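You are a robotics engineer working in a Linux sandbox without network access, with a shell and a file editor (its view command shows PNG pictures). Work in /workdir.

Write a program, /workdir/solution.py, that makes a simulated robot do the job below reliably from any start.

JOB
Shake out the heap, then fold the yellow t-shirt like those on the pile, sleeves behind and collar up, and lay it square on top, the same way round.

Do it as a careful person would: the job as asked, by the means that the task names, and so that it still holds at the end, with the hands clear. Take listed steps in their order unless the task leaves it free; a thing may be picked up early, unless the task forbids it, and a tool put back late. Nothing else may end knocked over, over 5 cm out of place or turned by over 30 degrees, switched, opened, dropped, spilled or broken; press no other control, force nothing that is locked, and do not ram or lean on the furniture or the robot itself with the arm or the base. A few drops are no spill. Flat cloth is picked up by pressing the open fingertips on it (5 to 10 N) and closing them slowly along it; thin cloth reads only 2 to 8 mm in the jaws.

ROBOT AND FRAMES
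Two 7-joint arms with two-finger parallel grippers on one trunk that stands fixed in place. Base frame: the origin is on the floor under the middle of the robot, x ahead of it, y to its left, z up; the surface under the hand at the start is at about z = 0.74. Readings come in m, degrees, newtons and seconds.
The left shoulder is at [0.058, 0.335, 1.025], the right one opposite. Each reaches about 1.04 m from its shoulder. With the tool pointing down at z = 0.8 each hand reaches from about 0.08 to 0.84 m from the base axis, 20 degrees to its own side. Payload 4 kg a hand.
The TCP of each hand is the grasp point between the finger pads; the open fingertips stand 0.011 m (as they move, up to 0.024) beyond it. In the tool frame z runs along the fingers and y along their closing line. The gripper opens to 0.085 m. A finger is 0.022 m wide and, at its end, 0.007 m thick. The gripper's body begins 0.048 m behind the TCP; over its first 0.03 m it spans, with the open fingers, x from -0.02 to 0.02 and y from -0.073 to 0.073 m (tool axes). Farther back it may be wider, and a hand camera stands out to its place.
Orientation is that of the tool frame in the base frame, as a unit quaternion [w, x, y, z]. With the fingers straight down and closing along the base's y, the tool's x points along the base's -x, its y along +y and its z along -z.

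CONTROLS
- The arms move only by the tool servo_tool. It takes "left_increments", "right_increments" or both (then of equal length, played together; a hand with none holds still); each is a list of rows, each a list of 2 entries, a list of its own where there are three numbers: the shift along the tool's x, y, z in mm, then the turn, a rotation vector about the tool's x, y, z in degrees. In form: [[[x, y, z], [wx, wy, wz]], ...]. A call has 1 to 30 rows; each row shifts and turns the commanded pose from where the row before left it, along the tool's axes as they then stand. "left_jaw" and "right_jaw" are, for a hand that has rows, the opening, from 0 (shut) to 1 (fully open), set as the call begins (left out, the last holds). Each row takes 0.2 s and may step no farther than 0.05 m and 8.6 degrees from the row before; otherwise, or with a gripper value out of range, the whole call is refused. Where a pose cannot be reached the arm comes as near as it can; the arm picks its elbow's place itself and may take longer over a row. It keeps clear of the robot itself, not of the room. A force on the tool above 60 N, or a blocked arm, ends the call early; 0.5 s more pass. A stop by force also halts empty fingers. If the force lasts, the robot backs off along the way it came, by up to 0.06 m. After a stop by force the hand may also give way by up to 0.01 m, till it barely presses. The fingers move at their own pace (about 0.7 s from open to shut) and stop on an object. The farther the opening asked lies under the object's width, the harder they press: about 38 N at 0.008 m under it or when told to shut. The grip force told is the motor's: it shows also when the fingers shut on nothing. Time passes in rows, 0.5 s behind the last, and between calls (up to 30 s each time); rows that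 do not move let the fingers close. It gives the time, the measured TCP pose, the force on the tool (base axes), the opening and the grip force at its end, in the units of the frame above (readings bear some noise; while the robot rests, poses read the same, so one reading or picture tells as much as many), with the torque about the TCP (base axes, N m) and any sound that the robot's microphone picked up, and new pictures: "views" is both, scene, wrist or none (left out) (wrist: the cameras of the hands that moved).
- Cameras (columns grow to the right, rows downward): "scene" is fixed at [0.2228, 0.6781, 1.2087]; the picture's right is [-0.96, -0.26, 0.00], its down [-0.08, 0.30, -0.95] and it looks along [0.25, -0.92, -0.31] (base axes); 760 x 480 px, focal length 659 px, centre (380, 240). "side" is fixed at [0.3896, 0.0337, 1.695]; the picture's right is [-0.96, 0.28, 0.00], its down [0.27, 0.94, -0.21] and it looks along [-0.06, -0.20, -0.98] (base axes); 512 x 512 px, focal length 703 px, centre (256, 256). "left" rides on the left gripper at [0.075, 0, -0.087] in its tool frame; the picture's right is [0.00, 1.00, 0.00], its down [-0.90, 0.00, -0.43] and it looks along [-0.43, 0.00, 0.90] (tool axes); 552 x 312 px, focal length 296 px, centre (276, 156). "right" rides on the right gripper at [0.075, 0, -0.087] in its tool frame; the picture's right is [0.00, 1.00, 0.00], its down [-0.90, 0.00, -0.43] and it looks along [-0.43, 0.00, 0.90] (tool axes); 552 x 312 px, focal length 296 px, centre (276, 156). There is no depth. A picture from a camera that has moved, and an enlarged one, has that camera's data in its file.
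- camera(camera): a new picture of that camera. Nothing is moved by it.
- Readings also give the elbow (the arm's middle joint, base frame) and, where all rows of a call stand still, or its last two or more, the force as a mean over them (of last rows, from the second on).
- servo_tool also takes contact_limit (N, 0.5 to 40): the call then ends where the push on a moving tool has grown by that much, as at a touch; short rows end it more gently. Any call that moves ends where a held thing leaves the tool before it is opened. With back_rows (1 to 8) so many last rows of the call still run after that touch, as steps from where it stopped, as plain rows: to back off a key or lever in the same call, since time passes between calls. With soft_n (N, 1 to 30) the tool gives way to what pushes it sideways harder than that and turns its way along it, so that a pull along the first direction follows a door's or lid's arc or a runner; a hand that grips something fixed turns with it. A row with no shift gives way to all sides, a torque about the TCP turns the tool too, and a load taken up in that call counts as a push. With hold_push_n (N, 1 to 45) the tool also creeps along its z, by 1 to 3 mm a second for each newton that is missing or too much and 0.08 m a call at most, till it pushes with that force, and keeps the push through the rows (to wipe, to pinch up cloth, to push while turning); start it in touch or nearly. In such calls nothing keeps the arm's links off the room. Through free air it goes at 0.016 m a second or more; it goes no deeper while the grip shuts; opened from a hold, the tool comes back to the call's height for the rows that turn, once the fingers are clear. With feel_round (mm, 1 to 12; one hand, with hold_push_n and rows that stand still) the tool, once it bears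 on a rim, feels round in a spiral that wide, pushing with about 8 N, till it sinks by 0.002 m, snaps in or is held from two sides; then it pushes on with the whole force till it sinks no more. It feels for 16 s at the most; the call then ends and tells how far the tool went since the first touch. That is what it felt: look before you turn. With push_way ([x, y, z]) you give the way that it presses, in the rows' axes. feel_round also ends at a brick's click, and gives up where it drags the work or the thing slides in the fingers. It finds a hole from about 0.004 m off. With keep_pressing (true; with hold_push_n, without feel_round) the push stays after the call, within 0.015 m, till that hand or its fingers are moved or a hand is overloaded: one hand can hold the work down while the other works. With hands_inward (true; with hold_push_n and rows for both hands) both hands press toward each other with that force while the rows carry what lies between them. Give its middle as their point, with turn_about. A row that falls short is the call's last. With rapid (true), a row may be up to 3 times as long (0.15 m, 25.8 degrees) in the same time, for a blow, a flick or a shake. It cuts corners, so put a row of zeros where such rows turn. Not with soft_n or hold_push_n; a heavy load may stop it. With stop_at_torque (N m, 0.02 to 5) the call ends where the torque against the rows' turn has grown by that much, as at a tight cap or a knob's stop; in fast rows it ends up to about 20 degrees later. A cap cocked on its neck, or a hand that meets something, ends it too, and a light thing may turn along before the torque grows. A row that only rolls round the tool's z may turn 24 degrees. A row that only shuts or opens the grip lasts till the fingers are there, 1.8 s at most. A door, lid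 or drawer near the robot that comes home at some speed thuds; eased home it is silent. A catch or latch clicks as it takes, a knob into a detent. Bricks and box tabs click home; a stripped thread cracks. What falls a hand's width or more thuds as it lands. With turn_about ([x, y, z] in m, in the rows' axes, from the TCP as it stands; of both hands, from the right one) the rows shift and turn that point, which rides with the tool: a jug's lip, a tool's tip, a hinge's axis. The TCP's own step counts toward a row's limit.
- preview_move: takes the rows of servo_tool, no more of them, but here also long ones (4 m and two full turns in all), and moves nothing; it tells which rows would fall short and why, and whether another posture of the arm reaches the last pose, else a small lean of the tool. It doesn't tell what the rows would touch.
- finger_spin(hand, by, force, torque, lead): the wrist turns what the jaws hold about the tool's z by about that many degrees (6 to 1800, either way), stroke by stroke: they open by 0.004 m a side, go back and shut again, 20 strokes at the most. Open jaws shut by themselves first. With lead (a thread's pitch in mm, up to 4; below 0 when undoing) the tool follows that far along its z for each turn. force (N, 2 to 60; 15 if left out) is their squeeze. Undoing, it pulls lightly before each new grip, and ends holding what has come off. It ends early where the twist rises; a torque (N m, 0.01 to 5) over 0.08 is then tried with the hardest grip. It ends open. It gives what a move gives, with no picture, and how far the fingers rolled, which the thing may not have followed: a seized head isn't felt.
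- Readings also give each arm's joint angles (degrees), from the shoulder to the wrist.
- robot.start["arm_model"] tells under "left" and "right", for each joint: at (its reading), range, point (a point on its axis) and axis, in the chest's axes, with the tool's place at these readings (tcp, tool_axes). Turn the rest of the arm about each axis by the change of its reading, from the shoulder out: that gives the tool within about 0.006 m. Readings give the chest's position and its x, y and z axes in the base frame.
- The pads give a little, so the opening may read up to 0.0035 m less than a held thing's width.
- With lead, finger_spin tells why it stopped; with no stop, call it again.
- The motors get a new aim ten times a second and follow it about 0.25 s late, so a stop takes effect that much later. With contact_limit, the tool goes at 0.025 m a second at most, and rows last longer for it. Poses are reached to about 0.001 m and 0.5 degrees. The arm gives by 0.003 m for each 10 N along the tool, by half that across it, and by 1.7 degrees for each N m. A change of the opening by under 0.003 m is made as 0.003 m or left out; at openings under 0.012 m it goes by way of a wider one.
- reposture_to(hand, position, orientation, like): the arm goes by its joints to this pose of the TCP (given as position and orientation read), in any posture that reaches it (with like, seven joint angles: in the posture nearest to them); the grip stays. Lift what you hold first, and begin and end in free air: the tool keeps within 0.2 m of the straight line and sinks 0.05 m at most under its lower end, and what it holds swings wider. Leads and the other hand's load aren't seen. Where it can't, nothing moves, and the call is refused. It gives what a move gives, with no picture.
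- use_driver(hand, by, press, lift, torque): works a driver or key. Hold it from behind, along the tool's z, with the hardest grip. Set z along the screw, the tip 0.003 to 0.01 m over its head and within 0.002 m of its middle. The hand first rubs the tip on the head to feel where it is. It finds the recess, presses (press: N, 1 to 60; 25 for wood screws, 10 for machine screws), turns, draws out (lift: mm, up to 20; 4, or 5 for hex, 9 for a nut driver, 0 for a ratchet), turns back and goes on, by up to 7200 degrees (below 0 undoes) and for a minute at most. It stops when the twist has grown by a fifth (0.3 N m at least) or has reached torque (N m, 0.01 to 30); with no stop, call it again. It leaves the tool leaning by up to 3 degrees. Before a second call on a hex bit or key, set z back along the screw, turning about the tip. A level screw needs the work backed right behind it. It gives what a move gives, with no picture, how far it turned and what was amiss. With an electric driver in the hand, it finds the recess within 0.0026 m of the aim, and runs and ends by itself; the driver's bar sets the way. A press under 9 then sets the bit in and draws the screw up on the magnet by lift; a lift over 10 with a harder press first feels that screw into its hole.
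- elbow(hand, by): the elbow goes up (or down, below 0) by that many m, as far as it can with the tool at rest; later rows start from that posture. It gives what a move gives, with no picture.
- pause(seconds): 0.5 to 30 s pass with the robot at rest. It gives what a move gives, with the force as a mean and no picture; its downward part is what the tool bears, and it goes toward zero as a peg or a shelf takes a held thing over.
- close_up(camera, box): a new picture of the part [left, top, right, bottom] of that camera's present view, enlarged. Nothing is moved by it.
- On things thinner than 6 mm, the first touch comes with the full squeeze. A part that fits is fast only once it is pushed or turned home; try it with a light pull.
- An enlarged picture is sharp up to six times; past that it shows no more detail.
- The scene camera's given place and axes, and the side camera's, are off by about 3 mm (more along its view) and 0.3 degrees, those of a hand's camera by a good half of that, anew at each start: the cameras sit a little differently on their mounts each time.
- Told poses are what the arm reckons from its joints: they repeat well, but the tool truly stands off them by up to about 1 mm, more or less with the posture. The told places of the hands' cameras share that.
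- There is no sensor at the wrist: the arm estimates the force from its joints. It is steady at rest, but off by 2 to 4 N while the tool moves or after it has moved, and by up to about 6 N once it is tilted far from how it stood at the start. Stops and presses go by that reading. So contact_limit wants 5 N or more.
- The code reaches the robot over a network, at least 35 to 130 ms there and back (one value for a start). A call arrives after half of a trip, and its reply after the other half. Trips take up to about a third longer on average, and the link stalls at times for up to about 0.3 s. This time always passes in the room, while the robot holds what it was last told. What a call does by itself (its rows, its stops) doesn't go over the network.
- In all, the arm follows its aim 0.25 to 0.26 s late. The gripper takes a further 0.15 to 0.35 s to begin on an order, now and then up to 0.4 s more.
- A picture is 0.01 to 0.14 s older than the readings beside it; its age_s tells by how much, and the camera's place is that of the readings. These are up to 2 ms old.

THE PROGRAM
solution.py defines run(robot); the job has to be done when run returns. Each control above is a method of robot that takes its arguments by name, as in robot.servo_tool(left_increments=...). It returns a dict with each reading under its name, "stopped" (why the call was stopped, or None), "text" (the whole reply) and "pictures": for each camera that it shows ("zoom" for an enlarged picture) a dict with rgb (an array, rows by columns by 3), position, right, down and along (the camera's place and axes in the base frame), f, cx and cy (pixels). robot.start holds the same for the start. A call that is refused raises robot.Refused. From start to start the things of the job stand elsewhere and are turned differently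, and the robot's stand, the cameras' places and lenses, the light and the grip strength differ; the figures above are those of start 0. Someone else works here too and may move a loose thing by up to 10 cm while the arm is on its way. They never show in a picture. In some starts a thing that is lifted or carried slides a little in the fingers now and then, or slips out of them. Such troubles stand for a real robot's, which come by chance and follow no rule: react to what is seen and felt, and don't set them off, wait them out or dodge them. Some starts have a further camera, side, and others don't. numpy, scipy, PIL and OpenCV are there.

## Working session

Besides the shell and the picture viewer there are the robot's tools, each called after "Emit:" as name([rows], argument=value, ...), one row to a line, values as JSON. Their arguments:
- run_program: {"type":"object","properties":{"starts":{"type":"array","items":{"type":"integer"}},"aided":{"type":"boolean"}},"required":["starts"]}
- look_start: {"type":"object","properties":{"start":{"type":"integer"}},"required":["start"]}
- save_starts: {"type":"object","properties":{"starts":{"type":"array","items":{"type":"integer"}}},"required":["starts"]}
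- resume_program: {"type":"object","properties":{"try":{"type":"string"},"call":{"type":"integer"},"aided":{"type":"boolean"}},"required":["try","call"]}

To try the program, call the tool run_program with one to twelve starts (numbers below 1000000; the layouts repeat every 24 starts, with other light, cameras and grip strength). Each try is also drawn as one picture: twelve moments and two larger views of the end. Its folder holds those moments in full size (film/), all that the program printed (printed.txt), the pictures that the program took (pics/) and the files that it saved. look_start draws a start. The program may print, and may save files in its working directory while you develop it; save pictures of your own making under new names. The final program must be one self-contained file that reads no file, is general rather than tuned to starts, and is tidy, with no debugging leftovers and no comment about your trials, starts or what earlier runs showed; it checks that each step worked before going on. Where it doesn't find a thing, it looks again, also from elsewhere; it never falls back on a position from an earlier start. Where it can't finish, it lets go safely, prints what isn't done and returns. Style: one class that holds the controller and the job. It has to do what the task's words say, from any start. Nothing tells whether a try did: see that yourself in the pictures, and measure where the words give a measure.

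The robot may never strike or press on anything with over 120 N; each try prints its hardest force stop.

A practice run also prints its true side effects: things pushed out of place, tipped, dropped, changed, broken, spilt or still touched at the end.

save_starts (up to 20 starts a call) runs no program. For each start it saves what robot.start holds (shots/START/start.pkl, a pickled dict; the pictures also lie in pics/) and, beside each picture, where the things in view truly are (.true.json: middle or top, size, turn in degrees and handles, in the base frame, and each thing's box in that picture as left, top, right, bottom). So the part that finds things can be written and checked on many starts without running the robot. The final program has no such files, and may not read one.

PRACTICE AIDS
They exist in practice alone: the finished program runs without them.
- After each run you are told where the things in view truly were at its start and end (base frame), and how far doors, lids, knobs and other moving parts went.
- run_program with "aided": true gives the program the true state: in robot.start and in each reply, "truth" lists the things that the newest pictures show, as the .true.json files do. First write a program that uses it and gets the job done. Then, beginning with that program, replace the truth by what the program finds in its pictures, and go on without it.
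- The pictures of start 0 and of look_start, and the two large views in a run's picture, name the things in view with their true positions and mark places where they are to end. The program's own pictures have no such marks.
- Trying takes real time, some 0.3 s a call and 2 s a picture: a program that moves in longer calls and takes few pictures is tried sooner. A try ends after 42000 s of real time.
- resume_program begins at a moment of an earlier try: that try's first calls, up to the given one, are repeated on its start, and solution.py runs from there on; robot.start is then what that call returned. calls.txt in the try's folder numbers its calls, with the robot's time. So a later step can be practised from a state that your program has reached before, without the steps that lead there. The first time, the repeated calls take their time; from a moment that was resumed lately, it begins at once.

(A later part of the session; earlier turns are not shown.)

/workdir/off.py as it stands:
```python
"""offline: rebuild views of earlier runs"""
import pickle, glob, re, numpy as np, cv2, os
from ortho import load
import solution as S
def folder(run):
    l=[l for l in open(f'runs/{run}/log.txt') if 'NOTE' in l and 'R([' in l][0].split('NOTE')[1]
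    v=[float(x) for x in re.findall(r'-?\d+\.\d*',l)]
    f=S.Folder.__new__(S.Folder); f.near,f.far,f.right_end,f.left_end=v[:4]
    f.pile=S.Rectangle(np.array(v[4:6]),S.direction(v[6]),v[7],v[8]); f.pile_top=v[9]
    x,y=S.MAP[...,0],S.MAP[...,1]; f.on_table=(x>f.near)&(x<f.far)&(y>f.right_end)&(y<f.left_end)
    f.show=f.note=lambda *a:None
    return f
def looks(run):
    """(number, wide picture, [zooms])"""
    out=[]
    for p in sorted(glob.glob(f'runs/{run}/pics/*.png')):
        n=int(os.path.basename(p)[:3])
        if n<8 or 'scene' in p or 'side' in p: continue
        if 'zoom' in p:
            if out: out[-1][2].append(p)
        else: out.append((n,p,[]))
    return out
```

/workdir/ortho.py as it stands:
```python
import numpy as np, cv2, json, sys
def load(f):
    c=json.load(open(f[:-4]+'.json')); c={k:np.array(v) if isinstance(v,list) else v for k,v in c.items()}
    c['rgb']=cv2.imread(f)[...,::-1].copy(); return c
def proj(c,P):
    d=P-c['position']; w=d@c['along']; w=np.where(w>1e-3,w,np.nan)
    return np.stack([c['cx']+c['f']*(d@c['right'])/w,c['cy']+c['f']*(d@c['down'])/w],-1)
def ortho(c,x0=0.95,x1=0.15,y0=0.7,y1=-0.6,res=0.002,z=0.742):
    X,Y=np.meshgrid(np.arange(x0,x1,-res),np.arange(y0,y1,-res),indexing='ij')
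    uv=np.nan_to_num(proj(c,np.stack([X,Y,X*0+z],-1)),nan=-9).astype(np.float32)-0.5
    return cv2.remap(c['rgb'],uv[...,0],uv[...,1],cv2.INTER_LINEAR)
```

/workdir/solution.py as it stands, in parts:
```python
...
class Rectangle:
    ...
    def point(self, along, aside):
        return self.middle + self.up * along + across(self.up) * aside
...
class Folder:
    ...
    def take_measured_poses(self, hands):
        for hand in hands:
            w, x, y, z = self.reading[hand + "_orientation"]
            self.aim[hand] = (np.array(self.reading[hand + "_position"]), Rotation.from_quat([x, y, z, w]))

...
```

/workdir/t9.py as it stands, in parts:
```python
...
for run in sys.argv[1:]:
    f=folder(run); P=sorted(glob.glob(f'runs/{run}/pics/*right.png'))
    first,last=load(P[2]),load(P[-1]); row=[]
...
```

View /workdir/v/m.png

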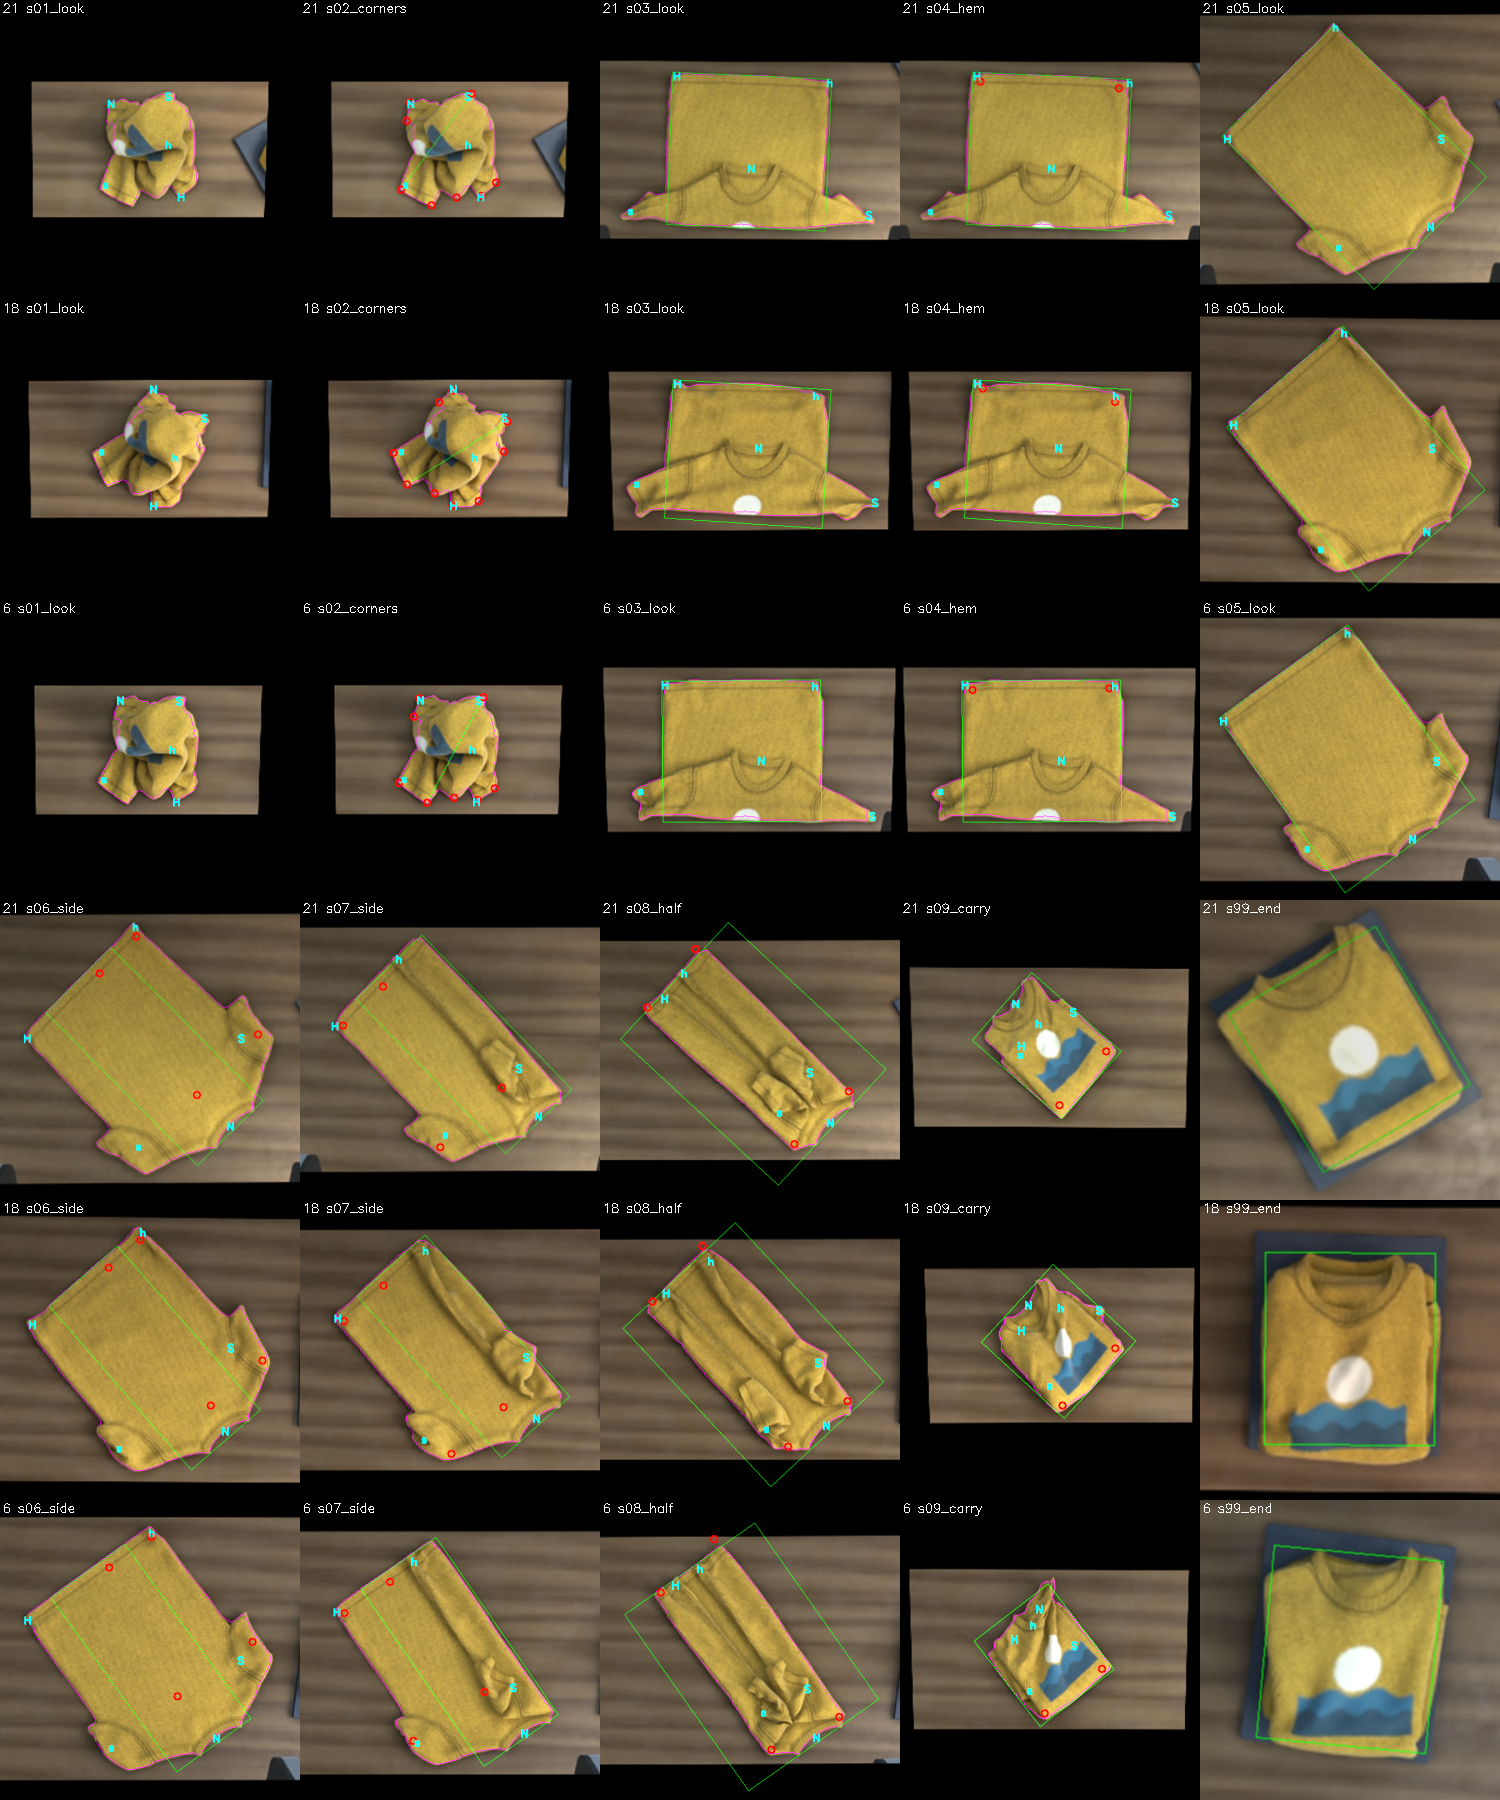

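View /workdir/runs/012_start21/film.png

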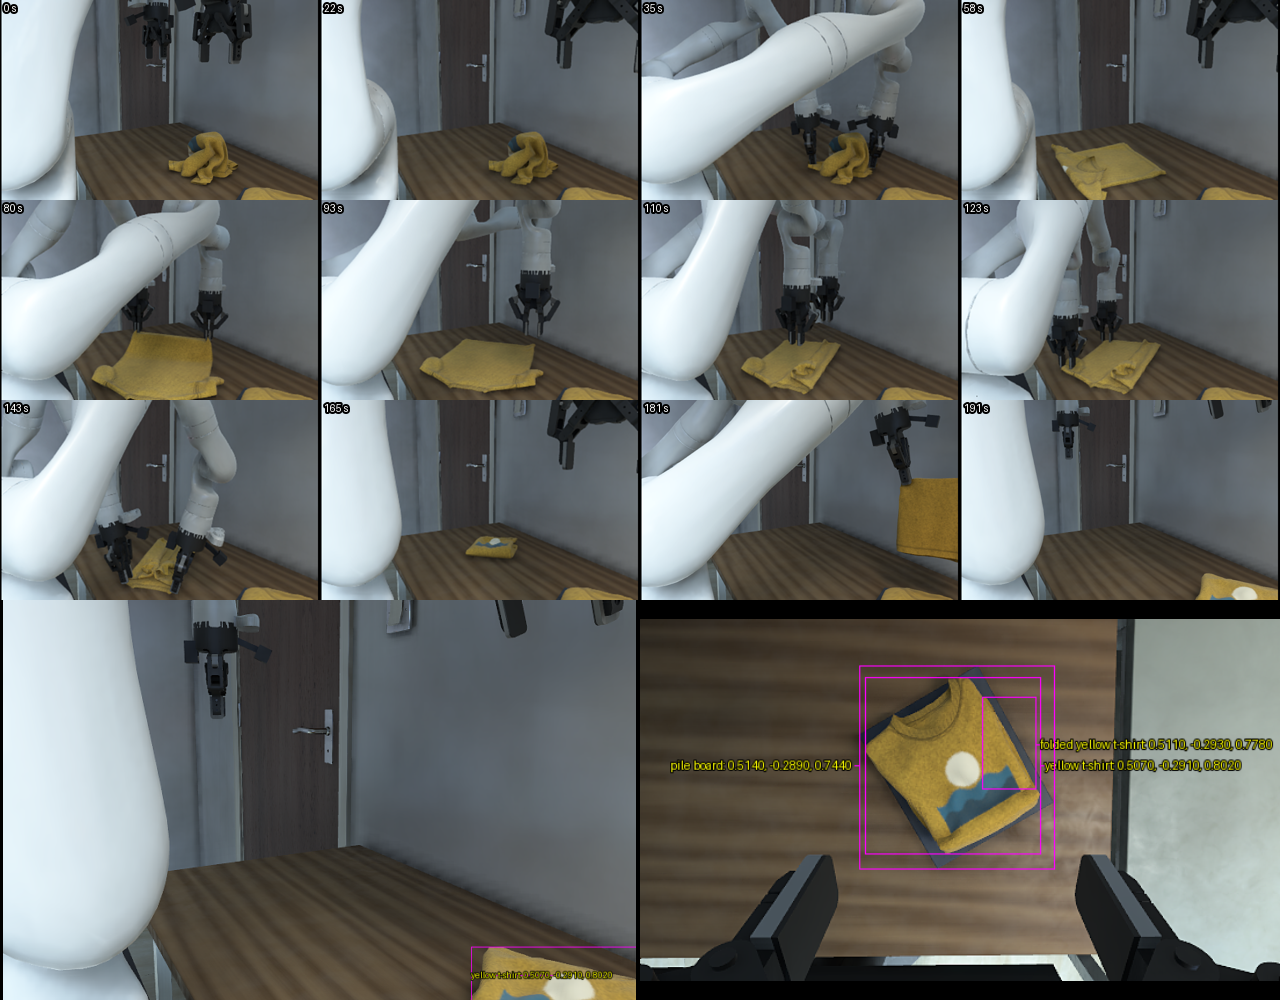

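```bash
cd /workdir && ls shots/0 shots/0/pics; python3 - <<'E'
import json,glob
for f in glob.glob('shots/5/**/*.true.json',recursive=True)[:4]:
    print(f, json.dumps(json.load(open(f)))[:900])
E
grep -h "R(\[" runs/01[012]_*/log.txt | grep -v "flat\|side" | grep -E "NOTE 0\.[0-9]+ 0" | awk '{$1="";$2="";$3="";print}' | sort -u | head -40
```

```text
shots/0:
pics
start.pkl

shots/0/pics:
000_left.json
000_left.png
000_left.true.json
000_right.json
000_right.png
000_right.true.json
000_scene.json
000_scene.png
000_scene.true.json
000_side.json
000_side.png
000_side.true.json
shots/5/pics/000_side.true.json {"time_s": 0.0, "things": [{"name": "yellow t-shirt", "centre": [0.652, -0.287, 0.774], "corners": [[0.564, -0.348, 0.744], [0.734, -0.352, 0.752], [0.745, -0.233, 0.742], [0.598, -0.182, 0.745]], "top_z": 0.854, "own_corners": [[0.552, -0.317, 0.742], [0.647, -0.319, 0.741], [0.733, -0.34, 0.743], [0.607, -0.194, 0.741]], "lies_open": 0.22, "neck": [0.745, -0.235, 0.751], "box": [152, 346, 297, 512]}, {"name": "folded yellow t-shirt", "centre": [0.624, -0.517, 0.778], "size": [0.18, 0.199, 0.02], "yaw": -77.0, "tilt": 0, "foot_top_z": [0.768, 0.789], "box": [0, 333, 103, 512]}, {"name": "folded yellow t-shirt", "centre": [0.626, -0.51, 0.758], "size": [0.18, 0.199, 0.02], "yaw": -79.0, "tilt": 0, "foot_top_z": [0.745, 0.77], "box": [1, 339, 109, 512]}, {"name": "pile board", "centre": [0.627, -0.515, 0.744], "size": [0.21, 0.24, 0.008], "yaw": -78.0, "tilt": 0, "foot_top_z": [0.74, 0.74
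shots/5/pics/000_scene.true.json {"time_s": 0.0, "things": [{"name": "yellow t-shirt", "centre": [0.652, -0.287, 0.774], "corners": [[0.564, -0.348, 0.744], [0.734, -0.352, 0.752], [0.745, -0.233, 0.742], [0.598, -0.182, 0.745]], "top_z": 0.854, "own_corners": [[0.552, -0.317, 0.742], [0.647, -0.319, 0.741], [0.733, -0.34, 0.743], [0.607, -0.194, 0.741]], "lies_open": 0.22, "neck": [0.745, -0.235, 0.751], "box": [119, 316, 298, 453]}, {"name": "folded yellow t-shirt", "centre": [0.624, -0.517, 0.778], "size": [0.18, 0.199, 0.02], "yaw": -77.0, "tilt": 0, "foot_top_z": [0.768, 0.789], "box": [137, 285, 284, 340]}, {"name": "folded yellow t-shirt", "centre": [0.626, -0.51, 0.758], "size": [0.18, 0.199, 0.02], "yaw": -79.0, "tilt": 0, "foot_top_z": [0.745, 0.77], "box": [137, 324, 283, 354]}, {"name": "pile board", "centre": [0.627, -0.515, 0.744], "size": [0.21, 0.24, 0.008], "yaw": -78.0, "tilt": 0, "foot_top_z": [0.74, 
shots/5/pics/000_right.true.json {"time_s": 0.0, "things": [{"name": "yellow t-shirt", "centre": [0.652, -0.287, 0.774], "corners": [[0.564, -0.348, 0.744], [0.734, -0.352, 0.752], [0.745, -0.233, 0.742], [0.598, -0.182, 0.745]], "top_z": 0.854, "own_corners": [[0.552, -0.317, 0.742], [0.647, -0.319, 0.741], [0.733, -0.34, 0.743], [0.607, -0.194, 0.741]], "lies_open": 0.22, "neck": [0.745, -0.235, 0.751], "box": [303, 141, 442, 289]}, {"name": "folded yellow t-shirt", "centre": [0.624, -0.517, 0.778], "size": [0.18, 0.199, 0.02], "yaw": -77.0, "tilt": 0, "foot_top_z": [0.768, 0.789], "box": [99, 126, 266, 263]}, {"name": "folded yellow t-shirt", "centre": [0.626, -0.51, 0.758], "size": [0.18, 0.199, 0.02], "yaw": -79.0, "tilt": 0, "foot_top_z": [0.745, 0.77], "box": [115, 123, 269, 224]}, {"name": "pile board", "centre": [0.627, -0.515, 0.744], "size": [0.21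, 0.24, 0.008], "yaw": -78.0, "tilt": 0, "foot_top_z": [0.74, 0
shots/5/pics/000_left.true.json {"time_s": 0.0, "things": [{"name": "yellow t-shirt", "centre": [0.652, -0.287, 0.774], "corners": [[0.564, -0.348, 0.744], [0.734, -0.352, 0.752], [0.745, -0.233, 0.742], [0.598, -0.182, 0.745]], "top_z": 0.854, "own_corners": [[0.552, -0.317, 0.742], [0.647, -0.319, 0.741], [0.733, -0.34, 0.743], [0.607, -0.194, 0.741]], "lies_open": 0.22, "neck": [0.745, -0.235, 0.751], "box": [58, 192, 183, 285]}, {"name": "folded yellow t-shirt", "centre": [0.624, -0.517, 0.778], "size": [0.18, 0.199, 0.02], "yaw": -77.0, "tilt": 0, "foot_top_z": [0.768, 0.789], "box": [0, 217, 40, 283]}, {"name": "folded yellow t-shirt", "centre": [0.626, -0.51, 0.758], "size": [0.18, 0.199, 0.02], "yaw": -79.0, "tilt": 0, "foot_top_z": [0.745, 0.77], "box": [0, 190, 51, 274]}, {"name": "pile board", "centre": [0.627, -0.515, 0.744], "size": [0.21, 0.24, 0.008], "yaw": -78.0, "tilt": 0, "foot_top_z": [0.74, 0.748],
   NOTE 0.21 0.788 -0.534 0.538 R([ 0.451 -0.297] -5.5 L0.193 W0.170) 0.79 0.072
   NOTE 0.21 0.788 -0.536 0.536 R([ 0.45 -0.297] -5.6 L0.193 W0.169) 0.79 0.072
   NOTE 0.21 0.788 -0.536 0.538 R([ 0.455 -0.297] -6.2 L0.183 W0.170) 0.79 0.072
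   NOTE 0.212 0.786 -0.586 0.484 R([ 0.559 -0.281] 11.4 L0.183 W0.169) 0.79 0.095
   NOTE 0.214 0.786 -0.532 0.534 R([ 0.514 -0.289] 31.0 L0.184 W0.172) 0.79 0.107
   NOTE 0.214 0.788 -0.586 0.484 R([ 0.555 -0.282] 11.9 L0.192 W0.169) 0.79 0.096
   NOTE 0.214 0.788 -0.586 0.484 R([ 0.558 -0.281] 11.4 L0.183 W0.170) 0.79 0.095
   NOTE 0.262 0.834 -0.482 0.58 R([ 0.536 -0.252] -0.5 L0.192 W0.170) 0.79 0.108
   NOTE 0.262 0.834 -0.482 0.58 R([ 0.539 -0.252] -0.9 L0.184 W0.170) 0.79 0.109
   NOTE 0.264 0.836 -0.482 0.58 R([ 0.54 -0.252] -0.9 L0.182 W0.169) 0.79 0.109
   NOTE 0.312 0.882 -0.534 0.534 R([ 0.633 -0.269] -20.5 L0.187 W0.173) 0.782 0.12
   NOTE 0.312 0.884 -0.456 0.532 R([ 0.58 -0.258] -8.3 L0.195 W0.172) 0.781 0.116
   NOTE 0.312 0.884 -0.456 0.532 R([ 0.58 -0.258] -8.4 L0.195 W0.173) 0.778 0.117
   NOTE 0.312 0.884 -0.456 0.532 R([ 0.58 -0.258] -8.4 L0.195 W0.173) 0.779 0.117
   NOTE 0.312 0.884 -0.532 0.534 R([ 0.489 -0.302] 12.8 L0.183 W0.170) 0.79 0.077
   NOTE 0.312 0.884 -0.532 0.536 R([ 0.564 -0.261] -0.1 L0.192 W0.170) 0.79 0.099
   NOTE 0.312 0.884 -0.532 0.536 R([ 0.565 -0.261] -0.2 L0.194 W0.170) 0.79 0.099
   NOTE 0.312 0.884 -0.534 0.534 R([ 0.489 -0.302] 12.7 L0.182 W0.170) 0.79 0.076
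   NOTE 0.312 0.884 -0.534 0.534 R([ 0.49 -0.302] 12.7 L0.183 W0.170) 0.79 0.076
   NOTE 0.312 0.884 -0.534 0.534 R([ 0.629 -0.268] -20.2 L0.195 W0.173) 0.783 0.122
   NOTE 0.312 0.884 -0.534 0.534 R([ 0.633 -0.269] -20.6 L0.185 W0.172) 0.784 0.119
   NOTE 0.36 0.936 -0.584 0.482 R([ 0.557 -0.315] -8.1 L0.185 W0.171) 0.79 0.057
   NOTE 0.36 0.936 -0.584 0.482 R([ 0.558 -0.315] -8.2 L0.183 W0.171) 0.79 0.057
   NOTE 0.36 0.936 -0.584 0.482 R([ 0.558 -0.316] -8.0 L0.183 W0.171) 0.79 0.057
   NOTE 0.36 0.936 -0.782 0.286 R([ 0.626 -0.518] 13.2 L0.185 W0.171) 0.788 0.0
   NOTE 0.362 0.934 -0.478 0.582 R([ 0.562 -0.267] -3.5 L0.192 W0.172) 0.79 0.1
   NOTE 0.362 0.934 -0.48 0.582 R([ 0.557 -0.265] -6.4 L0.205 W0.172) 0.79 0.107
   NOTE 0.362 0.934 -0.48 0.582 R([ 0.562 -0.267] -3.7 L0.192 W0.171) 0.79 0.1
   NOTE 0.41 0.966 -0.238 0.824 R([0.651 0.029] -25.5 L0.205 W0.171) 0.783 0.426
```

```bash
cd /workdir && python3 - <<'E'
import json,glob,numpy as np
for s in range(24):
    T={}
    for f in glob.glob(f'shots/{s}/pics/*.true.json'):
        for t in json.load(open(f))['things']:
            T[t['name']+(str(t['centre'][2]) if 'folded' in t['name'] else '')]=t
    p=max((t for k,t in T.items() if 'folded' in k),key=lambda t:t['centre'][2]); b=T.get('pile board'); h=T['yellow t-shirt']
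    oc=np.array(h['own_corners'])[:,:2]; d=oc[3]-oc[2]
    print(s,'pile',p['centre'],p['yaw']+90,'n',sum('folded' in k for k in T),'board',b and (np.round(np.array(b['centre'][:2])-p['centre'][:2],3),b['yaw']-p['yaw']),'heap',h['centre'][:2],'sleeveline',round(np.degrees(np.arctan2(d[1],d[0]))-90),round(np.hypot(*d),3), set(T)-{k for k in T if 'folded' in k}-{'pile board','yellow t-shirt'} or '')
E
```

```text
0 pile [0.44, -0.271, 0.778] -25.0 n 2 board (array([0.004, 0.   ]), -1.0) heap [0.451, -0.044] sleeveline 36 0.193 
1 pile [0.409, -0.268, 0.778] 22.0 n 2 board (array([0.002, 0.003]), -1.0) heap [0.535, -0.056] sleeveline 30 0.193 
2 pile [0.489, -0.303, 0.778] 12.0 n 2 board (array([0.003, 0.003]), 0.0) heap [0.604, 0.017] sleeveline 37 0.194 
3 pile [0.631, -0.268, 0.778] -21.0 n 2 board (array([0.004, 0.   ]), -1.0) heap [0.531, 0.027] sleeveline 33 0.193 
4 pile [0.566, -0.266, 0.778] -5.0 n 2 board (array([0.004, 0.002]), 0.0) heap [0.555, 0.062] sleeveline 12 0.194 
5 pile [0.624, -0.517, 0.778] 13.0 n 2 board (array([0.003, 0.002]), -1.0) heap [0.652, -0.287] sleeveline 41 0.193 
6 pile [0.457, -0.295, 0.778] -7.0 n 2 board (array([0.003, 0.001]), 0.0) heap [0.513, 0.025] sleeveline 46 0.194 
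7 pile [0.592, -0.201, 0.778] -15.0 n 2 board (array([0.004, 0.001]), 0.0) heap [0.578, 0.077] sleeveline 11 0.194 
8 pile [0.582, -0.26, 0.778] -10.0 n 2 board (array([0.004, 0.001]), 0.0) heap [0.622, 0.042] sleeveline 37 0.193 
9 pile [0.648, -0.341, 0.778] 20.0 n 2 board (array([0.003, 0.003]), -1.0) heap [0.501, -0.099] sleeveline 32 0.194 
10 pile [0.629, -0.23, 0.778] 10.0 n 2 board (array([0.003, 0.002]), 0.0) heap [0.474, 0.029] sleeveline 20 0.194 
11 pile [0.588, -0.276, 0.778] -33.0 n 2 board (array([0.004, 0.   ]), -1.0) heap [0.443, 0.011] sleeveline 27 0.193 
12 pile [0.538, -0.252, 0.778] -1.0 n 2 board (array([0.004, 0.001]), -1.0) heap [0.544, 0.018] sleeveline 33 0.193 
13 pile [0.558, -0.279, 0.778] 11.0 n 2 board (array([0.003, 0.003]), -1.0) heap [0.531, -0.044] sleeveline 37 0.194 
14 pile [0.659, 0.026, 0.778] -24.0 n 2 board None heap [0.655, 0.341] sleeveline 38 0.193 
15 pile [0.585, -0.197, 0.778] 15.0 n 2 board (array([0.003, 0.002]), -1.0) heap [0.471, 0.064] sleeveline 26 0.193 
16 pile [0.557, -0.315, 0.778] -9.0 n 2 board (array([0.003, 0.001]), 0.0) heap [0.627, 0.001] sleeveline 44 0.193 
17 pile [0.492, -0.182, 0.778] -9.0 n 2 board (array([0.004, 0.001]), -1.0) heap [0.541, 0.043] sleeveline 48 0.193 
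18 pile [0.567, -0.262, 0.778] -1.0 n 2 board (array([0.003, 0.001]), -1.0) heap [0.523, 0.037] sleeveline 18 0.193 
19 pile [0.636, -0.222, 0.778] -13.0 n 2 board (array([0.004, 0.001]), -1.0) heap [0.64, 0.095] sleeveline 17 0.194 
20 pile [0.472, -0.19, 0.778] 1.0 n 2 board (array([0.004, 0.002]), 0.0) heap [0.587, 0.012] sleeveline 46 0.194 
21 pile [0.512, -0.292, 0.778] 31.0 n 2 board (array([0.002, 0.003]), -1.0) heap [0.552, 0.013] sleeveline 55 0.194 
22 pile [0.661, -0.295, 0.778] -3.0 n 2 board (array([0.003, 0.001]), 0.0) heap [0.604, -0.056] sleeveline 28 0.193 
23 pile [0.574, -0.309, 0.778] 1.0 n 2 board (array([0.003, 0.002]), -1.0) heap [0.59, -0.011] sleeveline 59 0.193 
```

```bash
cd /workdir && cat > t10.py <<'E'
"""pile before / after at the same scale, turned upright: t10.py runs"""
from off import *
import solution as S, sys
rows=[[],[]]
for run in sys.argv[1:]:
    f=folder(run); P=sorted(glob.glob(f'runs/{run}/pics/*right.png')); Z=sorted(glob.glob(f'runs/{run}/pics/*zoom.png'))
    for k,(pic,z) in enumerate(((load(P[2]),0.785),(load(Z[-1]),0.805))):
        a,b=np.meshgrid(np.arange(.15,-.15,-.001),np.arange(.15,-.15,-.001),indexing='ij')
        X=f.pile.point(a[...,None],b[...,None]); o=np.dstack([X,np.full(a.shape,z)])-pic['position']; d=o@pic['along']
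        u=pic['cx']+pic['f']*(o@pic['right'])/d-.5; v=pic['cy']+pic['f']*(o@pic['down'])/d-.5
        im=cv2.remap(pic['rgb'][...,::-1].copy(),u.astype('f'),v.astype('f'),cv2.INTER_CUBIC); im=np.clip(im*min(2,200/np.percentile(im[...,2],95)),0,255).astype(np.uint8)
        cv2.rectangle(im,(60,50),(240,250),(0,255,0),1); cv2.putText(im,run,(2,12),0,.42,(255,255,255)); rows[k].append(im)
cv2.imwrite('v/m.png',np.vstack([np.hstack(r) for r in rows]))
E
python3 t10.py 012_start6 012_start18 012_start21; grep -h "TRUTH end" runs/012_start{6,18,21}/log.txt | cut -c1-420
```

```text
[ 2975 179.8] TRUTH end {'name': 'yellow t-shirt', 'centre': [0.44, -0.298, 0.803], 'corners': [[0.364, -0.219, 0.794], [0.345, -0.36, 0.795], [0.541, -0.384, 0.801], [0.524, -0.214, 0.803]], 'top_z': 0.826, 'own_corners': [[0.513, -0.289, 0.799], [0.513, -0.336, 0.799], [0.474, -0.341, 0.798], [0.448, -0.237, 0.802]], 'lies_open': 0.27, 'neck': [0.535, -0.312, 0.791]}
[ 3352 191.2] TRUTH end {'name': 'yellow t-shirt', 'centre': [0.539, -0.261, 0.804], 'corners': [[0.457, -0.336, 0.792], [0.642, -0.333, 0.8], [0.637, -0.192, 0.813], [0.469, -0.172, 0.797]], 'top_z': 0.825, 'own_corners': [[0.623, -0.235, 0.798], [0.6, -0.301, 0.806], [0.579, -0.336, 0.808], [0.529, -0.209, 0.797]], 'lies_open': 0.27, 'neck': [0.635, -0.265, 0.794]}
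[ 3043 191.2] TRUTH end {'name': 'yellow t-shirt', 'centre': [0.507, -0.291, 0.802], 'corners': [[0.394, -0.272, 0.791], [0.47, -0.402, 0.798], [0.64, -0.297, 0.793], [0.541, -0.162, 0.799]], 'top_z': 0.824, 'own_corners': [[0.533, -0.231, 0.796], [0.573, -0.287, 0.797], [0.568, -0.301, 0.799], [0.533, -0.236, 0.798]], 'lies_open': 0.29, 'neck': [0.602, -0.248, 0.789]}
```

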